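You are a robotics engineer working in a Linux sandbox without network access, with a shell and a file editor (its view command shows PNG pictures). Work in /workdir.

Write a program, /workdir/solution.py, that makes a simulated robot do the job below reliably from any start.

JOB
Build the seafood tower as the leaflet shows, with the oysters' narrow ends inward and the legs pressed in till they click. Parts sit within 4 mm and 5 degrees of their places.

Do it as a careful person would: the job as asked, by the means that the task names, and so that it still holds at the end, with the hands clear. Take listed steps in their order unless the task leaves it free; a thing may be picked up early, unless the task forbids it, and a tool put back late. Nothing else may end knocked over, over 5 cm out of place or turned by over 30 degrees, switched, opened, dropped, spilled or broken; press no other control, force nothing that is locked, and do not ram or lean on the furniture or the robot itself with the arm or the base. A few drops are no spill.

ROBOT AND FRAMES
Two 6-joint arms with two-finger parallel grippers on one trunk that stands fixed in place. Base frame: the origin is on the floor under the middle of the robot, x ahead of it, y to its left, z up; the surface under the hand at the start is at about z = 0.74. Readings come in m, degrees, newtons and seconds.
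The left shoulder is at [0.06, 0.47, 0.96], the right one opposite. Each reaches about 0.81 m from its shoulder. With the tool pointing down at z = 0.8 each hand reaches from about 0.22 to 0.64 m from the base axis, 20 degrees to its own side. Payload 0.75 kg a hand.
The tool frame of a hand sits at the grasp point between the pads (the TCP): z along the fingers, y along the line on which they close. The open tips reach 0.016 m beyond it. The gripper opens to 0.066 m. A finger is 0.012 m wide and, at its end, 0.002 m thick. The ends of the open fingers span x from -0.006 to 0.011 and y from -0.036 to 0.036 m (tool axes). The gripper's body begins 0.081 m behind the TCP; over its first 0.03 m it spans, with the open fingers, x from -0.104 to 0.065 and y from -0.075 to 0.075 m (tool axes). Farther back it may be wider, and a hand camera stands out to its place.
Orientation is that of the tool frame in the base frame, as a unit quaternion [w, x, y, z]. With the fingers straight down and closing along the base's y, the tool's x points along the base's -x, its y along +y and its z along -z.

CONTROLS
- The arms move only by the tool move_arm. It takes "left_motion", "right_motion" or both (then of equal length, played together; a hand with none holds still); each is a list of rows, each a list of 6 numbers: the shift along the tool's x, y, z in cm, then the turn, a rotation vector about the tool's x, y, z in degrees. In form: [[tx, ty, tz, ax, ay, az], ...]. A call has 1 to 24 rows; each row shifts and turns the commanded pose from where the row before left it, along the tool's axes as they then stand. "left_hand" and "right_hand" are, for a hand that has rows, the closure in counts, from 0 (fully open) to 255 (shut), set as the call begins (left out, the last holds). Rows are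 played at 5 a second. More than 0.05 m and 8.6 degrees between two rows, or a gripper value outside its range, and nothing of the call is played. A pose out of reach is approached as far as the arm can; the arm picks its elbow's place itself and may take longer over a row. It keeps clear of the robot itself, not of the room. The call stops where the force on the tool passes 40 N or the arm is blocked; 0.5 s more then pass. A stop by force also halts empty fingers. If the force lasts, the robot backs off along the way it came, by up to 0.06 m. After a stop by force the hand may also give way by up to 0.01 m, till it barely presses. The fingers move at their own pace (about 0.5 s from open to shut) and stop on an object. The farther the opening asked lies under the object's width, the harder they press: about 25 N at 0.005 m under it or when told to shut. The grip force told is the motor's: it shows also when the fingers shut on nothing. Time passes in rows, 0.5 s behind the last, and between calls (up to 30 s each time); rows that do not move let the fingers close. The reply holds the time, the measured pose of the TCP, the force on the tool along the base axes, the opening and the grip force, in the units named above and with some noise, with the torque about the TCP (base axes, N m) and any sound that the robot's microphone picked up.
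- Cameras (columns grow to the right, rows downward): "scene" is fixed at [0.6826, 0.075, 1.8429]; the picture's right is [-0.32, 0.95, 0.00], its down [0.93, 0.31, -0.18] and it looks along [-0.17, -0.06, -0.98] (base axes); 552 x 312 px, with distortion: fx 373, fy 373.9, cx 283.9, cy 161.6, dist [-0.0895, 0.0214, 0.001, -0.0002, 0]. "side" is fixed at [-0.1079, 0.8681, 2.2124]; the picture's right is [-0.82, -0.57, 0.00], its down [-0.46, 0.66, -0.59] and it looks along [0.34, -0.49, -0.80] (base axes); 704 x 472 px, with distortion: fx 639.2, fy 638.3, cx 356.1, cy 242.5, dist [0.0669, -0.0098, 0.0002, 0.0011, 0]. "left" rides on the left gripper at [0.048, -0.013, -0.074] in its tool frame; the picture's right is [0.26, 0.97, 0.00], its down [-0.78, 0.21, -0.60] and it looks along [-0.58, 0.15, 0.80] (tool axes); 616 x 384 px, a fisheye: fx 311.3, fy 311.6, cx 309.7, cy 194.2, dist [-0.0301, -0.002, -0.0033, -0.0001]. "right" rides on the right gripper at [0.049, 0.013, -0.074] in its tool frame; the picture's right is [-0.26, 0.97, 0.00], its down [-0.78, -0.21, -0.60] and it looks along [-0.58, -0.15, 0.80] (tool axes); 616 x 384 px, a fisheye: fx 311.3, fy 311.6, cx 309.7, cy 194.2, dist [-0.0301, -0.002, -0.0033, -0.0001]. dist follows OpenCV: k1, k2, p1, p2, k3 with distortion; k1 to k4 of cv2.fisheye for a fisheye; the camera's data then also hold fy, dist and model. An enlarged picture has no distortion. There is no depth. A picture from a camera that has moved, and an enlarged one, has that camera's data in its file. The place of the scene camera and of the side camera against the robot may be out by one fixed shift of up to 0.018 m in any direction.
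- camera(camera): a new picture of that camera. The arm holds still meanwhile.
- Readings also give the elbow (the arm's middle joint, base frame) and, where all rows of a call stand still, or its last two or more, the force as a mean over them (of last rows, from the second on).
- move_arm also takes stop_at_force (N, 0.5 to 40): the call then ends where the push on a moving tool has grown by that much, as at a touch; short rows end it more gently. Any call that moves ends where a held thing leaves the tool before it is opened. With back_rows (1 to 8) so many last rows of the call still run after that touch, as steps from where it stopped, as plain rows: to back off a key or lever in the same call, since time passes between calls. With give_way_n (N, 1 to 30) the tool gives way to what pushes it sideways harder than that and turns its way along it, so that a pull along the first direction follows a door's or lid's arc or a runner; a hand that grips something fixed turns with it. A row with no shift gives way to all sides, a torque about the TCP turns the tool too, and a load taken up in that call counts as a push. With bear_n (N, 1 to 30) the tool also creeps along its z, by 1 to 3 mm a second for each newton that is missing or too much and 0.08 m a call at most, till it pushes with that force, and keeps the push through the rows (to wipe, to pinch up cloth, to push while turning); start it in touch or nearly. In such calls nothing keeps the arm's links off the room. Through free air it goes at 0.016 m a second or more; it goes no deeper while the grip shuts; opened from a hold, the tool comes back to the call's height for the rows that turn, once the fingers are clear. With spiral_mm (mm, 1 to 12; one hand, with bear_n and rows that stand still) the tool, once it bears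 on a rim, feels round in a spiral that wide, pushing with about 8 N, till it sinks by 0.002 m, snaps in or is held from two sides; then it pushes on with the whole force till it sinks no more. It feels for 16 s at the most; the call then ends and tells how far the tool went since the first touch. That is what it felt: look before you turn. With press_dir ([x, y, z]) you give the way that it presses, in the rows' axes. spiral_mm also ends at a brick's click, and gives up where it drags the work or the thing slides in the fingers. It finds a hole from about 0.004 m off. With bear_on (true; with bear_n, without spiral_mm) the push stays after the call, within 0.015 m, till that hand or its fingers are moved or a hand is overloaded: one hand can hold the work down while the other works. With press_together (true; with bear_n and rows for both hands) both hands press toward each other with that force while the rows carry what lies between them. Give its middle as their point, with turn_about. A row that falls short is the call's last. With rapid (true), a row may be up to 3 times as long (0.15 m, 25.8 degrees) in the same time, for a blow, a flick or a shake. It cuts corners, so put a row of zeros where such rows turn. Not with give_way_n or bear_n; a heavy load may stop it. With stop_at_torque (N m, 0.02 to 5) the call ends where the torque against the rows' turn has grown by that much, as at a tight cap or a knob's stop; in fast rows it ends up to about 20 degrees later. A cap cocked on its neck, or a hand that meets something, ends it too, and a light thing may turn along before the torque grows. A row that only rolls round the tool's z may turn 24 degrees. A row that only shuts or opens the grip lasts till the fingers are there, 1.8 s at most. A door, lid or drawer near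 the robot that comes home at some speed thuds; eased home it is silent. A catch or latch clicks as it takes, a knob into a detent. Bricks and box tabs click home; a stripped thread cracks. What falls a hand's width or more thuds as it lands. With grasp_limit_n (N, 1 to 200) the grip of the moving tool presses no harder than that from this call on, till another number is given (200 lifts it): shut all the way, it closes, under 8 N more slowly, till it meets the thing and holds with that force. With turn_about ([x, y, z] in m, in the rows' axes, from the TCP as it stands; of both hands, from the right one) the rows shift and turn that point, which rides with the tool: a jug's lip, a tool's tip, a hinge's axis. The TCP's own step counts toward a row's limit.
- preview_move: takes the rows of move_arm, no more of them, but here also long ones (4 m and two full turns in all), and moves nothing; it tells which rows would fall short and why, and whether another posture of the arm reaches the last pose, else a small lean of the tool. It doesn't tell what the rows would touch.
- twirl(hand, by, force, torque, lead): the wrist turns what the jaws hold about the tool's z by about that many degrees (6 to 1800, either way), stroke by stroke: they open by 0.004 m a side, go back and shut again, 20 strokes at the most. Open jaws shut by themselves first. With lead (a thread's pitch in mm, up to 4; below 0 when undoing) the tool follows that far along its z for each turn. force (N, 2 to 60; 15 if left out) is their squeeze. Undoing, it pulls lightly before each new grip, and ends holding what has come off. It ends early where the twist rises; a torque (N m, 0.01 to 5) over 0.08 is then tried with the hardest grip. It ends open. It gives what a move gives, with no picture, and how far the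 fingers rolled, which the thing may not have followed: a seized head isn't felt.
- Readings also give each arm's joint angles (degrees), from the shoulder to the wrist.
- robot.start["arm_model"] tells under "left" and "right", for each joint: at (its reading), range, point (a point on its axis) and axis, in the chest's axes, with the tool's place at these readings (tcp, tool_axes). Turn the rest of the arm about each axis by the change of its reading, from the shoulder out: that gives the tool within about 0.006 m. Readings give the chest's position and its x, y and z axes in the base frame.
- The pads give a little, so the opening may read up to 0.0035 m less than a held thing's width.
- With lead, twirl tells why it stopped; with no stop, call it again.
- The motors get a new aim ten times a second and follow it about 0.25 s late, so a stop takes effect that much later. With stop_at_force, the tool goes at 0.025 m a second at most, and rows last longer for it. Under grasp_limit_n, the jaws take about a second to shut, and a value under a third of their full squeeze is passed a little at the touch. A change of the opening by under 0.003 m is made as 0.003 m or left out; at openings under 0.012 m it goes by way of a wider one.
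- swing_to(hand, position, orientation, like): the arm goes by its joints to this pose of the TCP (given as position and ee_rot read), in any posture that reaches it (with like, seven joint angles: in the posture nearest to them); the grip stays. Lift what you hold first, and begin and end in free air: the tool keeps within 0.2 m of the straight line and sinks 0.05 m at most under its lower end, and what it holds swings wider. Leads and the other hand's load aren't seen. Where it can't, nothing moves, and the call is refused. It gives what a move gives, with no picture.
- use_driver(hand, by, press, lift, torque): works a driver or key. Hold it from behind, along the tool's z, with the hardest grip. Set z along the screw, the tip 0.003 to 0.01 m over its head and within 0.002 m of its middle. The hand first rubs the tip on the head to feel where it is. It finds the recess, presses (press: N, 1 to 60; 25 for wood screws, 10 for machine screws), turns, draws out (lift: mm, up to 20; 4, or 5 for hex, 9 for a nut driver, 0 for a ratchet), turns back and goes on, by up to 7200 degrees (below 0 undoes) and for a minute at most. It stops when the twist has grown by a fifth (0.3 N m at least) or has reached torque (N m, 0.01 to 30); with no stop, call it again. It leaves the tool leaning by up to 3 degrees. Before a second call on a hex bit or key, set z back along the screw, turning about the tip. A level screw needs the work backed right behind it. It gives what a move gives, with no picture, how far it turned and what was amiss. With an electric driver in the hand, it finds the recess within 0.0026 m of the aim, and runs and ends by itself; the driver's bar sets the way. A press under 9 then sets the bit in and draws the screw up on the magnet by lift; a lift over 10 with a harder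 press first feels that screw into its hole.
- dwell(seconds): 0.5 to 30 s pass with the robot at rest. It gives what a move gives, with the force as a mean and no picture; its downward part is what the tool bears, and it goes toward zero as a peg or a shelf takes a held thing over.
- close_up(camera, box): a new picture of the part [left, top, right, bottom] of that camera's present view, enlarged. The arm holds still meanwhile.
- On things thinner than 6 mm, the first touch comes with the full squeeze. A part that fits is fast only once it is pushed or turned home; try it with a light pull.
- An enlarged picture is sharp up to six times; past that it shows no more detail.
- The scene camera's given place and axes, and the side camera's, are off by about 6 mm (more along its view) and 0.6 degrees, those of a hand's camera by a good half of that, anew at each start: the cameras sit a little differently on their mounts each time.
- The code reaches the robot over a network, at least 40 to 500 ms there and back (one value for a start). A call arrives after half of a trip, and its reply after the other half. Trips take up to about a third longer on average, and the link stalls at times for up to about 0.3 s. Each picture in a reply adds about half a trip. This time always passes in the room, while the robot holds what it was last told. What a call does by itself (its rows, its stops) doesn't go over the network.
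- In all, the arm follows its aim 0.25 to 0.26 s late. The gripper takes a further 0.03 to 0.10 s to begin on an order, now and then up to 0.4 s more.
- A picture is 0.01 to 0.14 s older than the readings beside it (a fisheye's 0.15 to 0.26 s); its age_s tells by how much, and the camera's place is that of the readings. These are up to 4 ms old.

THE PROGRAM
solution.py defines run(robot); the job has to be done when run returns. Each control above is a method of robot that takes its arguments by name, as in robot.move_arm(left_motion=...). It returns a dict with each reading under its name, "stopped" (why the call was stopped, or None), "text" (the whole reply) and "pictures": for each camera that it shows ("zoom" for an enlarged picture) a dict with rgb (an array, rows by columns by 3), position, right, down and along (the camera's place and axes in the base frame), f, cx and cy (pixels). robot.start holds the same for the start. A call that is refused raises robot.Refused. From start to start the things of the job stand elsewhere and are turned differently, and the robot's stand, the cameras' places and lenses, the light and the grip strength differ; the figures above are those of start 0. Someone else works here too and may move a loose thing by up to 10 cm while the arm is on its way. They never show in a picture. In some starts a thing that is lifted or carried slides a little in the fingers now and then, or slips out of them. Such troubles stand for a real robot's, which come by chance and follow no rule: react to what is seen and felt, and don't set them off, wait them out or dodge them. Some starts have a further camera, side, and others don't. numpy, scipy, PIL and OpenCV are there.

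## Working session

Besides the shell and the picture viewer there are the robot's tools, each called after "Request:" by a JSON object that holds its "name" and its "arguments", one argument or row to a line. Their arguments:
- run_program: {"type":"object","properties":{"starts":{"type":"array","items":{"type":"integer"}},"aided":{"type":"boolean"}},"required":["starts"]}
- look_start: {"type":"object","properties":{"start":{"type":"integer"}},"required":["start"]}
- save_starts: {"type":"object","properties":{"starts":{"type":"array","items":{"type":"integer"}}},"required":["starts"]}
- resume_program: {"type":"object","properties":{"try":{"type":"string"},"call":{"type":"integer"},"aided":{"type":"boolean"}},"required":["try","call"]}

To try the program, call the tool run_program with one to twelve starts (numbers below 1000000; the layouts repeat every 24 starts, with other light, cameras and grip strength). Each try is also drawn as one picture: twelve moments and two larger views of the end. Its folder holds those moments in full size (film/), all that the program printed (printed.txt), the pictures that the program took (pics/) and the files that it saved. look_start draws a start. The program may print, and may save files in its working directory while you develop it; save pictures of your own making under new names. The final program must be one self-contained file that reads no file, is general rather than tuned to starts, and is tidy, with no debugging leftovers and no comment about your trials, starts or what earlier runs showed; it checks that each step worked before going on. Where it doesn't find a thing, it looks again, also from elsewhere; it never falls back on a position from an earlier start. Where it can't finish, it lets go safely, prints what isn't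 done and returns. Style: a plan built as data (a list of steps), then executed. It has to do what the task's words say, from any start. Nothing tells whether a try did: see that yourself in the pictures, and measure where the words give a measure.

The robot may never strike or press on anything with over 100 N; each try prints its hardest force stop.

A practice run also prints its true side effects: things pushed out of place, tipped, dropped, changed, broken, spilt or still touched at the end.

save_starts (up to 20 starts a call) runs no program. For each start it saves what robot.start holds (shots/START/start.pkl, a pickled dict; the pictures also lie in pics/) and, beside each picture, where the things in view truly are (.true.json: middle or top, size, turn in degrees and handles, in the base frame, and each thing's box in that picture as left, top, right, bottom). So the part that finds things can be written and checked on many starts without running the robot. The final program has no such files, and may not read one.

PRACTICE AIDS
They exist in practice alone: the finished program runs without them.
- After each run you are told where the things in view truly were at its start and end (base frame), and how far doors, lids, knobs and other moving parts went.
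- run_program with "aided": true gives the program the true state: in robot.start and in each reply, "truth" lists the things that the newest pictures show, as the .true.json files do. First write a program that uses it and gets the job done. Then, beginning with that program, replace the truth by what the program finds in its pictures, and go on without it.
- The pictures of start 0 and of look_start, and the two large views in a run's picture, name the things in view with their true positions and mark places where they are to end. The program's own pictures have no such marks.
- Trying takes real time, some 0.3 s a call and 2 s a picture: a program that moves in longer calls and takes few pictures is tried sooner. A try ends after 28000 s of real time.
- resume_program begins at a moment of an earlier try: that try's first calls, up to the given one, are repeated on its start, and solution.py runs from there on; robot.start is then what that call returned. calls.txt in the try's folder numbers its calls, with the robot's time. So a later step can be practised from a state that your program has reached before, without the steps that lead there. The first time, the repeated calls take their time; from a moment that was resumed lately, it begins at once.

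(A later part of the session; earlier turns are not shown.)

Request:
{"name": "run_program", "arguments": {
  "starts": [71,72,73,74,75,76,77,78,79,80,81,82],
  "aided": true
}}

```text
start 71: the program ran to its end; ended at 1636 s after 779 calls; force stops 0; side effects: none; picture: runs/032_start71/film.png
truly, at the start (base frame, m): large ice platter middle [0.509, -0.053, 0.76], turned -91.0 degrees; oyster middle [0.426, 0.357, 0.755], turned 4.0 degrees; oyster middle [0.425, 0.274, 0.755], turned -8.0 degrees; oyster middle [0.412, 0.17, 0.755], turned 123.0 degrees; oyster middle [0.518, 0.356, 0.755], turned -5.0 degrees; oyster middle [0.517, 0.273, 0.755], turned 7.0 degrees; oyster middle [0.516, 0.19, 0.755], turned -4.0 degrees; lemon half middle [0.426, -0.27, 0.755], turned -91.0 degrees; lemon half middle [0.425, -0.336, 0.755], turned -91.0 degrees; lemon half middle [0.424, -0.402, 0.755], turned -91.0 degrees; sauce pot middle [0.423, -0.468, 0.761], turned -91.0 degrees; small ice dish middle [0.594, -0.341, 0.777], turned -91.0 degrees; prawn middle [0.598, 0.357, 0.752], turned 5.0 degrees; mussel middle [0.751, 0.265, 0.749], turned -86.0 degrees; prawn middle [0.597, 0.274, 0.752], turned -6.0 degrees; mussel middle [0.67, 0.37, 0.753], turned -7.0 degrees
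truly, at the end (base frame, m): large ice platter middle [0.508, -0.054, 0.76], turned -91.0 degrees; oyster middle [0.425, -0.006, 0.771], turned 147.0 degrees; oyster middle [0.427, -0.101, 0.771], turned -151.0 degrees; oyster middle [0.507, -0.149, 0.771], turned -90.0 degrees; oyster middle [0.508, 0.041, 0.771], turned 89.0 degrees; oyster middle [0.594, -0.006, 0.771], turned 29.0 degrees; oyster middle [0.589, -0.104, 0.771], turned -30.0 degrees; lemon half middle [0.566, 0.041, 0.771], turned 148.0 degrees; lemon half middle [0.563, -0.153, 0.771], turned -92.0 degrees; lemon half middle [0.396, -0.053, 0.771], turned -2.0 degrees; sauce pot middle [0.507, -0.055, 0.777], turned -92.0 degrees; small ice dish middle [0.519, -0.054, 0.904], turned -91.0 degrees; prawn middle [0.48, -0.099, 0.892], turned -121.0 degrees; mussel middle [0.751, 0.265, 0.749], turned -86.0 degrees; prawn middle [0.561, -0.053, 0.892], turned -2.0 degrees; mussel middle [0.67, 0.372, 0.753], turned -6.0 degrees
stopping: gave up on: lay mussel at 300 degrees on the small dish
not done: 4 lay mussel at 300 degrees on the small dish
22 troubles 778 EVAL sa1 1.4mm 0deg z0 t0 | oy6 3.5mm 2deg z0 t0 | le3 1.3mm 0deg z0 t0 | sm1 0.5mm 0deg z0 t0 | pr2 2.7mm 1deg z2 t0 | mu2 405.3mm 145deg z141 t0

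start 72: the program ran to its end; ended at 1919 s after 847 calls; force stops 0; side effects: none; picture: runs/032_start72/film.png
truly, at the start (base frame, m): large ice platter middle [0.528, -0.055, 0.76], turned -93.0 degrees; oyster middle [0.367, 0.366, 0.755], turned 63.0 degrees; oyster middle [0.376, 0.269, 0.755], turned -8.0 degrees; oyster middle [0.374, 0.186, 0.755], turned 2.0 degrees; oyster middle [0.47, 0.349, 0.755], turned -5.0 degrees; oyster middle [0.468, 0.267, 0.755], turned 7.0 degrees; oyster middle [0.466, 0.184, 0.755], turned -4.0 degrees; lemon half middle [0.4, -0.275, 0.755], turned -97.0 degrees; lemon half middle [0.392, -0.341, 0.755], turned -97.0 degrees; lemon half middle [0.384, -0.406, 0.755], turned -97.0 degrees; sauce pot middle [0.376, -0.472, 0.761], turned -97.0 degrees; small ice dish middle [0.56, -0.364, 0.777], turned -97.0 degrees; prawn middle [0.549, 0.35, 0.752], turned 5.0 degrees; mussel middle [0.616, 0.281, 0.753], turned -128.0 degrees; prawn middle [0.548, 0.266, 0.752], turned -6.0 degrees; mussel middle [0.745, 0.262, 0.749], turned -114.0 degrees
truly, at the end (base frame, m): large ice platter middle [0.528, -0.055, 0.76], turned -93.0 degrees; oyster middle [0.448, -0.005, 0.771], turned 147.0 degrees; oyster middle [0.444, -0.099, 0.771], turned -154.0 degrees; oyster middle [0.523, -0.151, 0.771], turned -92.0 degrees; oyster middle [0.532, 0.041, 0.771], turned 86.0 degrees; oyster middle [0.612, -0.013, 0.771], turned 27.0 degrees; oyster middle [0.609, -0.106, 0.771], turned -33.0 degrees; lemon half middle [0.588, 0.039, 0.771], turned 7.0 degrees; lemon half middle [0.578, -0.155, 0.771], turned -99.0 degrees; lemon half middle [0.417, -0.049, 0.771], turned -10.0 degrees; sauce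 pot middle [0.528, -0.054, 0.777], turned 6.0 degrees; small ice dish middle [0.523, -0.045, 0.904], turned 27.0 degrees; prawn middle [0.503, -0.102, 0.892], turned -124.0 degrees; mussel middle [0.557, -0.012, 0.892], turned 57.0 degrees; prawn middle [0.582, -0.054, 0.892], turned -1.0 degrees; mussel middle [0.478, -0.052, 0.892], turned 177.0 degrees
stopping: gave up on: lay mussel at 180 degrees on the small dish
not done: 2 lay mussel at 180 degrees on the small dish
24 troubles 846 EVAL sa1 1.0mm 0deg z0 t0 | oy6 1.8mm 1deg z0 t0 | le3 1.0mm 0deg z0 t0 | sm1 0.7mm 0deg z0 t0 | pr2 3.7mm 2deg z2 t0 | mu2 1.5mm 0deg z2 t0

start 73: the program ran to its end; ended at 1145 s after 548 calls; force stops 0; side effects: none; picture: runs/032_start73/film.png
truly, at the start (base frame, m): large ice platter middle [0.386, -0.152, 0.76], turned -89.0 degrees; oyster middle [0.291, 0.248, 0.755], turned 5.0 degrees; oyster middle [0.291, 0.165, 0.755], turned -7.0 degrees; oyster middle [0.296, 0.07, 0.755], turned 104.0 degrees; oyster middle [0.383, 0.248, 0.755], turned -4.0 degrees; oyster middle [0.383, 0.165, 0.755], turned 8.0 degrees; oyster middle [0.383, 0.082, 0.755], turned -3.0 degrees; lemon half middle [0.3, -0.376, 0.755], turned -92.0 degrees; lemon half middle [0.298, -0.442, 0.755], turned -92.0 degrees; lemon half middle [0.295, -0.508, 0.755], turned -92.0 degrees; sauce pot middle [0.292, -0.574, 0.761], turned -92.0 degrees; small ice dish middle [0.467, -0.451, 0.777], turned -92.0 degrees; prawn middle [0.463, 0.25, 0.752], turned 6.0 degrees; mussel middle [0.539, 0.232, 0.753], turned 30.0 degrees; prawn middle [0.463, 0.167, 0.752], turned -5.0 degrees; mussel middle [0.645, 0.101, 0.749], turned 43.0 degrees
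truly, at the end (base frame, m): large ice platter middle [0.385, -0.152, 0.76], turned -89.0 degrees; oyster middle [0.305, -0.105, 0.771], turned 150.0 degrees; oyster middle [0.303, -0.2, 0.771], turned -149.0 degrees; oyster middle [0.388, -0.245, 0.771], turned -92.0 degrees; oyster middle [0.386, -0.058, 0.771], turned 90.0 degrees; oyster middle [0.467, -0.104, 0.771], turned 31.0 degrees; oyster middle [0.468, -0.198, 0.771], turned -30.0 degrees; lemon half middle [0.44, -0.053, 0.771], turned 13.0 degrees; lemon half middle [0.443, -0.249, 0.771], turned -92.0 degrees; lemon half middle [0.273, -0.152, 0.771], turned -167.0 degrees; sauce pot middle [0.385, -0.151, 0.777], turned -92.0 degrees; small ice dish middle [0.398, -0.152, 0.904], turned -90.0 degrees; prawn middle [0.466, 0.254, 0.752], turned 5.0 degrees; mussel middle [0.542, 0.235, 0.753], turned 29.0 degrees; prawn middle [0.213, 0.002, 0.748], turned -119.0 degrees; mussel middle [0.645, 0.101, 0.749], turned 43.0 degrees
stopping: gave up on: lay prawn at 240 degrees on the small dish
not done: 7 lay prawn at 240 degrees on the small dish
20 troubles 547 EVAL sa1 1.0mm 0deg z0 t0 | oy6 3.2mm 3deg z0 t0 | le3 2.0mm 0deg z0 t0 | sm1 2.5mm 1deg z0 t0 | pr2 376.0mm 121deg z141 t0 | mu2 366.3mm 31deg z141 t0

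start 74: the program ran to its end; ended at 2427 s after 1056 calls; force stops 0; side effects: none; picture: runs/032_start74/film.png
truly, at the start (base frame, m): large ice platter middle [0.429, -0.046, 0.76], turned -87.0 degrees; oyster middle [0.329, 0.347, 0.755], turned 4.0 degrees; oyster middle [0.328, 0.264, 0.755], turned -8.0 degrees; oyster middle [0.327, 0.181, 0.755], turned 2.0 degrees; oyster middle [0.421, 0.346, 0.755], turned -5.0 degrees; oyster middle [0.42, 0.263, 0.755], turned 7.0 degrees; oyster middle [0.419, 0.18, 0.755], turned -4.0 degrees; lemon half middle [0.326, -0.275, 0.755], turned -88.0 degrees; lemon half middle [0.328, -0.341, 0.755], turned -88.0 degrees; lemon half middle [0.331, -0.407, 0.755], turned -88.0 degrees; sauce pot middle [0.333, -0.473, 0.761], turned -88.0 degrees; small ice dish middle [0.498, -0.337, 0.777], turned -88.0 degrees; prawn middle [0.494, 0.366, 0.752], turned -98.0 degrees; mussel middle [0.724, 0.292, 0.749], turned 24.0 degrees; prawn middle [0.5, 0.264, 0.752], turned -6.0 degrees; mussel middle [0.566, 0.261, 0.753], turned 3.0 degrees
truly, at the end (base frame, m): large ice platter middle [0.428, -0.046, 0.76], turned -87.0 degrees; oyster middle [0.343, -0.004, 0.771], turned 153.0 degrees; oyster middle [0.35, -0.098, 0.771], turned -146.0 degrees; oyster middle [0.432, -0.142, 0.771], turned -88.0 degrees; oyster middle [0.423, 0.047, 0.771], turned 92.0 degrees; oyster middle [0.51, 0.004, 0.771], turned 34.0 degrees; oyster middle [0.513, -0.092, 0.771], turned -27.0 degrees; lemon half middle [0.48, 0.052, 0.771], turned -99.0 degrees; lemon half middle [0.488, -0.141, 0.771], turned -85.0 degrees; lemon half middle [0.316, -0.052, 0.771], turned -174.0 degrees; sauce pot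 middle [0.429, -0.046, 0.777], turned -85.0 degrees; small ice dish middle [0.44, -0.045, 0.904], turned -87.0 degrees; prawn middle [0.407, -0.094, 0.892], turned -117.0 degrees; mussel middle [0.451, -0.001, 0.892], turned 62.0 degrees; prawn middle [0.48, -0.044, 0.892], turned 1.0 degrees; mussel middle [0.457, -0.09, 0.892], turned -58.0 degrees
stopping: gave up on: lay mussel at 180 degrees on the small dish
not done: 2 lay mussel at 180 degrees on the small dish
29 troubles 1055 EVAL sa1 1.0mm 0deg z0 t0 | oy6 2.9mm 1deg z0 t0 | le3 2.1mm 0deg z0 t0 | sm1 1.6mm 0deg z0 t0 | pr2 3.7mm 2deg z2 t0 | mu2 1.9mm 1deg z2 t0

start 75: the program ran to its end; ended at 1866 s after 804 calls; force stops 0; side effects: none; picture: runs/032_start75/film.png
truly, at the start (base frame, m): large ice platter middle [0.38, -0.054, 0.76], turned -86.0 degrees; oyster middle [0.284, 0.354, 0.755], turned 5.0 degrees; oyster middle [0.284, 0.271, 0.755], turned -7.0 degrees; oyster middle [0.284, 0.188, 0.755], turned 3.0 degrees; oyster middle [0.376, 0.354, 0.755], turned -4.0 degrees; oyster middle [0.376, 0.271, 0.755], turned 8.0 degrees; oyster middle [0.376, 0.188, 0.755], turned -3.0 degrees; lemon half middle [0.285, -0.272, 0.755], turned -90.0 degrees; lemon half middle [0.285, -0.338, 0.755], turned -90.0 degrees; lemon half middle [0.285, -0.404, 0.755], turned -90.0 degrees; sauce pot middle [0.285, -0.47, 0.761], turned -90.0 degrees; small ice dish middle [0.455, -0.34, 0.777], turned -90.0 degrees; prawn middle [0.456, 0.357, 0.752], turned 6.0 degrees; mussel middle [0.639, 0.202, 0.749], turned -18.0 degrees; prawn middle [0.456, 0.273, 0.752], turned -5.0 degrees; mussel middle [0.522, 0.272, 0.753], turned 4.0 degrees
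truly, at the end (base frame, m): large ice platter middle [0.379, -0.055, 0.76], turned -86.0 degrees; oyster middle [0.293, -0.014, 0.771], turned 155.0 degrees; oyster middle [0.302, -0.109, 0.771], turned -145.0 degrees; oyster middle [0.386, -0.148, 0.771], turned -86.0 degrees; oyster middle [0.371, 0.039, 0.771], turned 95.0 degrees; oyster middle [0.456, -0.001, 0.771], turned 35.0 degrees; oyster middle [0.464, -0.094, 0.771], turned -26.0 degrees; lemon half middle [0.429, 0.045, 0.771], turned 124.0 degrees; lemon half middle [0.443, -0.147, 0.771], turned -86.0 degrees; lemon half middle [0.267, -0.063, 0.771], turned -86.0 degrees; sauce pot middle [0.379, -0.054, 0.777], turned -86.0 degrees; small ice dish middle [0.391, -0.055, 0.904], turned -86.0 degrees; prawn middle [0.357, -0.101, 0.892], turned -114.0 degrees; mussel middle [0.329, -0.059, 0.892], turned -176.0 degrees; prawn middle [0.43, -0.051, 0.892], turned 3.0 degrees; mussel middle [0.401, -0.011, 0.892], turned 64.0 degrees
3 troubles 803 EVAL sa1 1.0mm 0deg z0 t0 | oy6 2.7mm 1deg z0 t0 | le3 1.6mm 0deg z0 t0 | sm1 1.7mm 0deg z0 t0 | pr2 3.6mm 2deg z2 t0 | mu2 2.2mm 0deg z2 t0

start 76: the program ran to its end; ended at 1693 s after 789 calls; force stops 0; side effects: none; picture: runs/032_start76/film.png
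truly, at the start (base frame, m): large ice platter middle [0.434, -0.056, 0.76], turned -90.0 degrees; oyster middle [0.325, 0.36, 0.755], turned 4.0 degrees; oyster middle [0.323, 0.277, 0.755], turned -8.0 degrees; oyster middle [0.321, 0.194, 0.755], turned 2.0 degrees; oyster middle [0.417, 0.358, 0.755], turned -5.0 degrees; oyster middle [0.415, 0.275, 0.755], turned 7.0 degrees; oyster middle [0.413, 0.192, 0.755], turned -4.0 degrees; lemon half middle [0.335, -0.272, 0.755], turned -90.0 degrees; lemon half middle [0.335, -0.338, 0.755], turned -90.0 degrees; lemon half middle [0.324, -0.403, 0.755], turned 1.0 degrees; sauce pot middle [0.335, -0.47, 0.761], turned -90.0 degrees; small ice dish middle [0.505, -0.34, 0.777], turned -90.0 degrees; prawn middle [0.497, 0.358, 0.752], turned 5.0 degrees; mussel middle [0.563, 0.354, 0.753], turned -7.0 degrees; prawn middle [0.495, 0.275, 0.752], turned -6.0 degrees; mussel middle [0.689, 0.188, 0.749], turned -177.0 degrees
truly, at the end (base frame, m): large ice platter middle [0.434, -0.055, 0.76], turned -90.0 degrees; oyster middle [0.351, -0.008, 0.771], turned 150.0 degrees; oyster middle [0.352, -0.103, 0.771], turned -149.0 degrees; oyster middle [0.435, -0.152, 0.771], turned -90.0 degrees; oyster middle [0.433, 0.039, 0.771], turned 90.0 degrees; oyster middle [0.515, -0.01, 0.771], turned 29.0 degrees; oyster middle [0.516, -0.103, 0.771], turned -31.0 degrees; lemon half middle [0.488, 0.041, 0.771], turned -134.0 degrees; lemon half middle [0.491, -0.151, 0.771], turned -89.0 degrees; lemon half middle [0.323, -0.056, 0.771], turned -88.0 degrees; sauce pot middle [0.435, -0.054, 0.777], turned -89.0 degrees; small ice dish middle [0.429, -0.065, 0.904], turned 150.0 degrees; prawn middle [0.488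, -0.054, 0.892], turned -2.0 degrees; mussel middle [0.563, 0.226, 0.755], turned 3.0 degrees; prawn middle [0.405, -0.011, 0.892], turned 121.0 degrees; mussel middle [0.716, 0.137, 0.749], turned -65.0 degrees
stopping: gave up on: lay mussel at 300 degrees on the small dish
not done: 4 lay mussel at 300 degrees on the small dish
21 troubles 788 EVAL sa1 1.4mm 0deg z0 t0 | oy6 2.8mm 1deg z0 t0 | le3 2.2mm 0deg z0 t0 | sm1 0.9mm 0deg z0 t0 | pr2 1.4mm 2deg z2 t0 | mu2 296.3mm 125deg z142 t180

start 77: the program ran to its end; ended at 1810 s after 840 calls; force stops 0; side effects: none; picture: runs/032_start77/film.png
truly, at the start (base frame, m): large ice platter middle [0.428, -0.054, 0.76], turned -86.0 degrees; oyster middle [0.327, 0.359, 0.755], turned 157.0 degrees; oyster middle [0.339, 0.261, 0.755], turned -8.0 degrees; oyster middle [0.338, 0.178, 0.755], turned 2.0 degrees; oyster middle [0.432, 0.343, 0.755], turned -5.0 degrees; oyster middle [0.431, 0.26, 0.755], turned 7.0 degrees; oyster middle [0.43, 0.177, 0.755], turned -4.0 degrees; lemon half middle [0.33, -0.275, 0.755], turned -92.0 degrees; lemon half middle [0.328, -0.341, 0.755], turned -92.0 degrees; lemon half middle [0.326, -0.407, 0.755], turned -92.0 degrees; sauce pot middle [0.323, -0.473, 0.761], turned -92.0 degrees; small ice dish middle [0.497, -0.349, 0.777], turned -92.0 degrees; prawn middle [0.511, 0.344, 0.752], turned 5.0 degrees; mussel middle [0.703, 0.262, 0.749], turned -55.0 degrees; prawn middle [0.511, 0.261, 0.752], turned -6.0 degrees; mussel middle [0.728, 0.35, 0.749], turned 168.0 degrees
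truly, at the end (base frame, m): large ice platter middle [0.428, -0.055, 0.76], turned -86.0 degrees; oyster middle [0.342, -0.015, 0.771], turned 153.0 degrees; oyster middle [0.35, -0.106, 0.771], turned -145.0 degrees; oyster middle [0.434, -0.149, 0.771], turned -85.0 degrees; oyster middle [0.42, 0.04, 0.771], turned 94.0 degrees; oyster middle [0.505, -0.002, 0.771], turned 34.0 degrees; oyster middle [0.515, -0.096, 0.771], turned -27.0 degrees; lemon half middle [0.477, 0.046, 0.771], turned 107.0 degrees; lemon half middle [0.488, -0.148, 0.771], turned -89.0 degrees; lemon half middle [0.317, -0.061, 0.771], turned -178.0 degrees; sauce pot middle [0.426, -0.055, 0.777], turned -88.0 degrees; small ice dish middle [0.44, -0.054, 0.904], turned -86.0 degrees; prawn middle [0.397, -0.01, 0.892], turned 125.0 degrees; mussel middle [0.822, 0.236, 0.749], turned 99.0 degrees; prawn middle [0.405, -0.102, 0.892], turned -118.0 degrees; mussel middle [0.28, 0.056, 0.752], turned 164.0 degrees
stopping: gave up on: lay mussel at 60 degrees on the small dish
not done: 3 lay mussel at 60 degrees on the small dish
21 troubles 839 EVAL sa1 2.0mm 0deg z0 t0 | oy6 2.3mm 1deg z0 t0 | le3 2.6mm 0deg z0 t0 | sm1 1.5mm 0deg z0 t0 | pr2 2.8mm 2deg z2 t0 | mu2 443.8mm 35deg z151 t180

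start 78: the program ran to its end; ended at 1320 s after 570 calls; force stops 0; side effects: none; picture: runs/032_start78/film.png
truly, at the start (base frame, m): large ice platter middle [0.43, -0.061, 0.76], turned -90.0 degrees; oyster middle [0.308, 0.354, 0.755], turned 28.0 degrees; oyster middle [0.329, 0.259, 0.755], turned -6.0 degrees; oyster middle [0.33, 0.176, 0.755], turned 4.0 degrees; oyster middle [0.42, 0.343, 0.755], turned -3.0 degrees; oyster middle [0.421, 0.26, 0.755], turned 9.0 degrees; oyster middle [0.422, 0.177, 0.755], turned -2.0 degrees; lemon half middle [0.335, -0.272, 0.755], turned -90.0 degrees; lemon half middle [0.335, -0.338, 0.755], turned -90.0 degrees; lemon half middle [0.335, -0.404, 0.755], turned -90.0 degrees; sauce pot middle [0.335, -0.47, 0.761], turned -90.0 degrees; small ice dish middle [0.505, -0.34, 0.777], turned -90.0 degrees; prawn middle [0.5, 0.346, 0.752], turned 7.0 degrees; mussel middle [0.576, 0.326, 0.753], turned -155.0 degrees; prawn middle [0.501, 0.262, 0.752], turned -4.0 degrees; mussel middle [0.567, 0.261, 0.753], turned 5.0 degrees
truly, at the end (base frame, m): large ice platter middle [0.43, -0.061, 0.76], turned -90.0 degrees; oyster middle [0.347, -0.011, 0.771], turned 152.0 degrees; oyster middle [0.346, -0.109, 0.771], turned -149.0 degrees; oyster middle [0.431, -0.156, 0.771], turned -90.0 degrees; oyster middle [0.43, 0.036, 0.771], turned 89.0 degrees; oyster middle [0.513, -0.013, 0.771], turned 30.0 degrees; oyster middle [0.511, -0.109, 0.771], turned -30.0 degrees; lemon half middle [0.485, 0.037, 0.771], turned -121.0 degrees; lemon half middle [0.484, -0.158, 0.771], turned -90.0 degrees; lemon half middle [0.318, -0.059, 0.771], turned -166.0 degrees; sauce pot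 middle [0.431, -0.061, 0.777], turned -90.0 degrees; small ice dish middle [0.442, -0.06, 0.904], turned -90.0 degrees; prawn middle [0.499, 0.346, 0.752], turned 7.0 degrees; mussel middle [0.576, 0.326, 0.753], turned -155.0 degrees; prawn middle [0.501, 0.262, 0.752], turned -4.0 degrees; mussel middle [0.567, 0.261, 0.753], turned 5.0 degrees
stopping: gave up on: lay prawn at 0 degrees on the small dish
not done: 8 lay prawn at 0 degrees on the small dish
23 troubles 569 EVAL sa1 1.0mm 0deg z0 t0 | oy6 2.6mm 2deg z0 t0 | le3 2.0mm 0deg z0 t0 | sm1 1.8mm 0deg z0 t0 | pr2 373.1mm 124deg z137 t0 | mu2 362.0mm 145deg z137 t0

start 79: the program ran to its end; ended at 1738 s after 865 calls; force stops 0; side effects: none; picture: runs/032_start79/film.png
truly, at the start (base frame, m): large ice platter middle [0.435, -0.043, 0.76], turned -87.0 degrees; oyster middle [0.279, 0.352, 0.755], turned 7.0 degrees; oyster middle [0.282, 0.269, 0.755], turned -5.0 degrees; oyster middle [0.273, 0.188, 0.755], turned -77.0 degrees; oyster middle [0.371, 0.355, 0.755], turned -2.0 degrees; oyster middle [0.374, 0.272, 0.755], turned 10.0 degrees; oyster middle [0.377, 0.189, 0.755], turned -1.0 degrees; lemon half middle [0.301, -0.272, 0.755], turned -92.0 degrees; lemon half middle [0.329, -0.337, 0.755], turned 95.0 degrees; lemon half middle [0.296, -0.404, 0.755], turned -92.0 degrees; sauce pot middle [0.294, -0.47, 0.761], turned -92.0 degrees; small ice dish middle [0.468, -0.347, 0.777], turned -92.0 degrees; prawn middle [0.451, 0.36, 0.752], turned 8.0 degrees; mussel middle [0.664, 0.335, 0.749], turned -21.0 degrees; prawn middle [0.454, 0.277, 0.752], turned -3.0 degrees; mussel middle [0.52, 0.277, 0.753], turned 6.0 degrees
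truly, at the end (base frame, m): large ice platter middle [0.435, -0.044, 0.76], turned -87.0 degrees; oyster middle [0.35, 0.0, 0.771], turned 153.0 degrees; oyster middle [0.356, -0.097, 0.771], turned -146.0 degrees; oyster middle [0.44, -0.139, 0.771], turned -86.0 degrees; oyster middle [0.43, 0.051, 0.771], turned 93.0 degrees; oyster middle [0.513, 0.007, 0.771], turned 32.0 degrees; oyster middle [0.521, -0.086, 0.771], turned -26.0 degrees; lemon half middle [0.484, 0.057, 0.771], turned 79.0 degrees; lemon half middle [0.498, -0.137, 0.771], turned 98.0 degrees; lemon half middle [0.323, -0.05, 0.771], turned -89.0 degrees; sauce pot middle [0.435, -0.042, 0.777], turned -89.0 degrees; small ice dish middle [0.43, -0.054, 0.904], turned 153.0 degrees; prawn middle [0.487, -0.038, 0.892], turned 2.0 degrees; mussel middle [0.66, 0.371, 0.749], turned 141.0 degrees; prawn middle [0.404, -0.001, 0.892], turned 124.0 degrees; mussel middle [0.49, 0.32, 0.755], turned -121.0 degrees
stopping: gave up on: lay mussel at 60 degrees on the small dish
not done: 3 lay mussel at 60 degrees on the small dish
27 troubles 864 EVAL sa1 2.0mm 0deg z0 t0 | oy6 1.8mm 1deg z0 t0 | le3 2.2mm 0deg z0 t0 | sm1 0.7mm 0deg z0 t0 | pr2 2.5mm 1deg z2 t0 | mu2 421.8mm 176deg z142 t180

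start 80: the program ran to its end; ended at 1768 s after 642 calls; force stops 2, the hardest at 49 N; side effects: none; picture: runs/032_start80/film.png
truly, at the start (base frame, m): large ice platter middle [0.393, -0.053, 0.76], turned -91.0 degrees; oyster middle [0.282, 0.349, 0.755], turned 7.0 degrees; oyster middle [0.285, 0.266, 0.755], turned -5.0 degrees; oyster middle [0.289, 0.183, 0.755], turned 5.0 degrees; oyster middle [0.374, 0.352, 0.755], turned -2.0 degrees; oyster middle [0.377, 0.269, 0.755], turned 10.0 degrees; oyster middle [0.38, 0.186, 0.755], turned -1.0 degrees; lemon half middle [0.285, -0.272, 0.755], turned -90.0 degrees; lemon half middle [0.285, -0.338, 0.755], turned -90.0 degrees; lemon half middle [0.285, -0.404, 0.755], turned -90.0 degrees; sauce pot middle [0.285, -0.47, 0.761], turned -90.0 degrees; small ice dish middle [0.455, -0.34, 0.777], turned -90.0 degrees; prawn middle [0.453, 0.358, 0.752], turned 8.0 degrees; mussel middle [0.653, 0.249, 0.749], turned -141.0 degrees; prawn middle [0.457, 0.274, 0.752], turned -3.0 degrees; mussel middle [0.614, 0.385, 0.749], turned -109.0 degrees
truly, at the end (base frame, m): large ice platter middle [0.393, -0.053, 0.76], turned -91.0 degrees; oyster middle [0.516, 0.096, 0.76], turned 76.0 degrees; oyster middle [0.252, 0.102, 0.755], turned -41.0 degrees; oyster middle [0.262, 0.079, 0.776], turned -37.0 degrees; oyster middle [0.392, -0.146, 0.771], turned -91.0 degrees; oyster middle [0.462, -0.042, 0.775], turned -156.0 degrees; oyster middle [0.475, -0.104, 0.771], turned -27.0 degrees; lemon half middle [0.285, -0.272, 0.755], turned -90.0 degrees; lemon half middle [0.285, -0.338, 0.755], turned -90.0 degrees; lemon half middle [0.285, -0.404, 0.755], turned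 -90.0 degrees; sauce pot middle [0.392, -0.052, 0.777], turned -91.0 degrees; small ice dish middle [0.455, -0.34, 0.777], turned -90.0 degrees; prawn middle [0.418, 0.315, 0.752], turned 15.0 degrees; mussel middle [0.653, 0.249, 0.749], turned -141.0 degrees; prawn middle [0.432, 0.233, 0.752], turned 4.0 degrees; mussel middle [0.614, 0.385, 0.749], turned -109.0 degrees
stopping: gave up on: lay oyster at 30 degrees on the platter
not done: 22 lay oyster at 30 degrees on the platter
32 troubles 641 EVAL sa1 1.4mm 0deg z0 t0 | oy6 121.7mm 175deg z29 t168 | le3 300.6mm 0deg z16 t0 | sm1 291.6mm 1deg z127 t0 | pr2 609.7mm 116deg z10 t0 | mu2 695.9mm 169deg z14 t0

start 81: the program ran to its end; ended at 1649 s after 761 calls; force stops 0; side effects: none; picture: runs/032_start81/film.png
truly, at the start (base frame, m): large ice platter middle [0.398, -0.05, 0.76], turned -90.0 degrees; oyster middle [0.276, 0.323, 0.755], turned 17.0 degrees; oyster middle [0.293, 0.242, 0.755], turned 5.0 degrees; oyster middle [0.311, 0.16, 0.755], turned 15.0 degrees; oyster middle [0.366, 0.342, 0.755], turned 8.0 degrees; oyster middle [0.383, 0.261, 0.755], turned 20.0 degrees; oyster middle [0.401, 0.18, 0.755], turned 9.0 degrees; lemon half middle [0.295, -0.274, 0.755], turned -94.0 degrees; lemon half middle [0.291, -0.34, 0.755], turned -94.0 degrees; lemon half middle [0.287, -0.405, 0.755], turned -94.0 degrees; sauce pot middle [0.282, -0.471, 0.761], turned -94.0 degrees; small ice dish middle [0.46, -0.353, 0.777], turned -94.0 degrees; prawn middle [0.443, 0.361, 0.753], turned 18.0 degrees; mussel middle [0.509, 0.372, 0.753], turned 6.0 degrees; prawn middle [0.461, 0.279, 0.753], turned 7.0 degrees; mussel middle [0.614, 0.318, 0.749], turned -23.0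 degrees
truly, at the end (base frame, m): large ice platter middle [0.399, -0.051, 0.76], turned -90.0 degrees; oyster middle [0.398, 0.044, 0.771], turned 90.0 degrees; oyster middle [0.479, -0.003, 0.771], turned 33.0 degrees; oyster middle [0.482, -0.098, 0.771], turned -29.0 degrees; oyster middle [0.315, -0.005, 0.771], turned 151.0 degrees; oyster middle [0.317, -0.1, 0.771], turned -150.0 degrees; oyster middle [0.399, -0.147, 0.771], turned -89.0 degrees; lemon half middle [0.454, 0.046, 0.771], turned 103.0 degrees; lemon half middle [0.454, -0.148, 0.771], turned -93.0 degrees; lemon half middle [0.287, -0.05, 0.771], turned -93.0 degrees; sauce pot middle [0.399, -0.05, 0.777], turned -93.0 degrees; small ice dish middle [0.41, -0.051, 0.904], turned -90.0 degrees; prawn middle [0.374, -0.098, 0.892], turned -119.0 degrees; mussel middle [0.424, -0.006, 0.892], turned 61.0 degrees; prawn middle [0.45, -0.051, 0.892], turned 1.0 degrees; mussel middle [0.346, -0.051, 0.892], turned 179.0 degrees
3 troubles 760 EVAL sa1 1.0mm 0deg z0 t0 | oy6 2.3mm 3deg z0 t0 | le3 1.0mm 0deg z0 t0 | sm1 0.5mm 0deg z0 t0 | pr2 3.1mm 1deg z2 t0 | mu2 2.5mm 1deg z2 t0

start 82: the program ran to its end; ended at 1493 s after 724 calls; force stops 0; side effects: none; picture: runs/032_start82/film.png
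truly, at the start (base frame, m): large ice platter middle [0.375, -0.048, 0.76], turned -90.0 degrees; oyster middle [0.283, 0.337, 0.755], turned 5.0 degrees; oyster middle [0.283, 0.254, 0.755], turned -7.0 degrees; oyster middle [0.283, 0.171, 0.755], turned 3.0 degrees; oyster middle [0.375, 0.337, 0.755], turned -4.0 degrees; oyster middle [0.375, 0.254, 0.755], turned 8.0 degrees; oyster middle [0.375, 0.171, 0.755], turned -3.0 degrees; lemon half middle [0.308, -0.274, 0.755], turned -95.0 degrees; lemon half middle [0.302, -0.34, 0.755], turned -95.0 degrees; lemon half middle [0.296, -0.406, 0.755], turned -95.0 degrees; sauce pot middle [0.29, -0.472, 0.761], turned -95.0 degrees; small ice dish middle [0.471, -0.358, 0.777], turned -95.0 degrees; prawn middle [0.455, 0.34, 0.752], turned 6.0 degrees; mussel middle [0.591, 0.309, 0.749], turned -99.0 degrees; prawn middle [0.455, 0.256, 0.752], turned -5.0 degrees; mussel middle [0.627, 0.226, 0.749], turned -80.0 degrees
truly, at the end (base frame, m): large ice platter middle [0.376, -0.048, 0.76], turned -90.0 degrees; oyster middle [0.293, -0.001, 0.771], turned 149.0 degrees; oyster middle [0.293, -0.095, 0.771], turned -152.0 degrees; oyster middle [0.377, -0.144, 0.771], turned -91.0 degrees; oyster middle [0.378, 0.046, 0.771], turned 90.0 degrees; oyster middle [0.458, -0.001, 0.771], turned 30.0 degrees; oyster middle [0.456, -0.097, 0.771], turned -32.0 degrees; lemon half middle [0.432, 0.048, 0.771], turned 54.0 degrees; lemon half middle [0.43, -0.146, 0.771], turned -91.0 degrees; lemon half middle [0.264, -0.046, 0.771], turned -21.0 degrees; sauce pot middle [0.375, -0.048, 0.777], turned -96.0 degrees; small ice dish middle [0.388, -0.049, 0.904], turned -90.0 degrees; prawn middle [0.351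, -0.093, 0.892], turned -119.0 degrees; mussel middle [0.403, -0.003, 0.892], turned 59.0 degrees; prawn middle [0.348, -0.005, 0.892], turned 120.0 degrees; mussel middle [0.744, 0.279, 0.752], turned -56.0 degrees
stopping: gave up on: lay mussel at 180 degrees on the small dish
not done: 2 lay mussel at 180 degrees on the small dish
29 troubles 723 EVAL sa1 1.0mm 0deg z0 t0 | oy6 2.7mm 2deg z0 t0 | le3 2.2mm 0deg z0 t0 | sm1 1.8mm 0deg z0 t0 | pr2 3.1mm 1deg z2 t0 | mu2 443.7mm 116deg z144 t83
```

```bash
cd /workdir; ls; ls runs | tail -30; wc -l dev/src/*.py
```

```text
dev
pics
runs
shots
solution.py
start0
viz
026_start70
027_start57
028_start52
028_start53
028_start54
028_start62
028_start64
028_start66
028_start67
028_start68
029_start52
029_start54
029_start64
029_start68
029_start69
029_start70
030_start56
031_start57
032_start71
032_start72
032_start73
032_start74
032_start75
032_start76
032_start77
032_start78
032_start79
032_start80
032_start81
032_start82
   172 dev/src/p1_core.py
   335 dev/src/p2_fit.py
   125 dev/src/p3_models.py
   201 dev/src/p4_arm.py
   204 dev/src/p5_room.py
   402 dev/src/p6_job.py
   412 dev/src/p7_job.py
    99 dev/src/rec.py
     8 dev/src/x_a.py
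     1 dev/src/x_all.py
    25 dev/src/x_b.py
    29 dev/src/x_drop.py
    14 dev/src/x_fall.py
    27 dev/src/x_leg.py
    41 dev/src/x_leg2.py
    16 dev/src/x_leg3.py
    33 dev/src/x_leg4.py
    49 dev/src/x_leg5.py
    14 dev/src/x_n.py
    26 dev/src/x_tip.py
    36 dev/src/x_tip2.py
     1 dev/src/x_top.py
    27 dev/src/x_views.py
  2297 total
```

```bash
cd /workdir; for r in runs/032*; do echo "== $r"; grep TROUBLE $r/notes.txt | cut -c1-200 | sed 's/^[0-9. ]*//' | sort | uniq -c | sort -rn | head -8; done
```

```text
== runs/032_start71
     19 TROUBLE there is no way to move the mussel
      2 TROUBLE injected drop
      1 TROUBLE the leg was not where it had been
== runs/032_start72
     20 TROUBLE there is no way to turn the mussel on its side
      3 TROUBLE injected drop
      1 TROUBLE the left arm would meet the robot's body
== runs/032_start73
     18 TROUBLE there is no way to move the prawn
      1 TROUBLE the oyster was not where it had been
      1 TROUBLE injected drop
== runs/032_start74
     20 TROUBLE the fingers did not get round the mussel on its side
      3 TROUBLE injected drop
      2 TROUBLE the oyster was not where it had been
      2 TROUBLE the fingers did not get round the oyster
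      1 TROUBLE the prawn was not where it had been
      1 TROUBLE the left arm would meet the robot's body
== runs/032_start75
      1 TROUBLE the left arm would meet the robot's body
      1 TROUBLE the left arm stopped in row 14 (left hand): the held thing left the tool; the commanded pose is now the measured one
      1 TROUBLE injected drop
== runs/032_start76
     16 TROUBLE there is no way to turn the mussel on its side
      3 TROUBLE injected drop
      1 TROUBLE the left arm stopped in row 8 (left hand): the held thing left the tool; the commanded pose is now the measured one
      1 TROUBLE the fingers did not get round the mussel on its side
== runs/032_start77
     13 TROUBLE there is no way to turn the mussel on its side
      3 TROUBLE injected drop
      2 TROUBLE the fingers did not get round the mussel on its side
      1 TROUBLE the oyster was not where it had been
      1 TROUBLE the mussel on its side was not where it had been
      1 TROUBLE the left arm stopped in row 4 (left hand): the held thing left the tool; the commanded pose is now the measured one
== runs/032_start78
     19 TROUBLE there is no way to move the prawn
      1 TROUBLE the oyster was not where it had been
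      1 TROUBLE the fingers did not get round the oyster
      1 TROUBLE the dish did not come down over the pins
      1 TROUBLE injected drop
== runs/032_start79
     16 TROUBLE there is no way to turn the mussel on its side
      3 TROUBLE injected drop
      1 TROUBLE the right arm would meet the robot's body
      1 TROUBLE the prawn has slipped out of the fingers
      1 TROUBLE the oyster was not where it had been
      1 TROUBLE the lemon half was not where it had been
      1 TROUBLE the left arm would meet the robot's body
      1 TROUBLE the left arm stopped in row 8 (left hand): the held thing left the tool; the commanded pose is now the measured one
== runs/032_start80
     16 TROUBLE there is no way to turn the oyster upside down
     11 TROUBLE the oyster was not where it had been
      1 TROUBLE the oyster has slipped out of the fingers
      1 TROUBLE the left arm would meet the robot's body
      1 TROUBLE the left arm stopped in row 5 (left hand): the force on the tool passed its limit at 49 N (the readings are from after the stop); the commanded pose is now the measured one
      1 TROUBLE the left arm stopped in row 3 (left hand): the held thing left the tool; the commanded pose is now the measured one
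      1 TROUBLE the left arm stopped in row 12 (left hand): the force on the tool passed its limit at 47 N (the readings are from after the stop); the commanded pose is now the measured one
== runs/032_start81
      3 TROUBLE injected drop
== runs/032_start82
     20 TROUBLE there is no way to turn the mussel on its side
      5 TROUBLE there is no way to move the prawn
      3 TROUBLE injected drop
      1 TROUBLE the left arm stopped in row 8 (left hand): the held thing left the tool; the commanded pose is now the measured one
```

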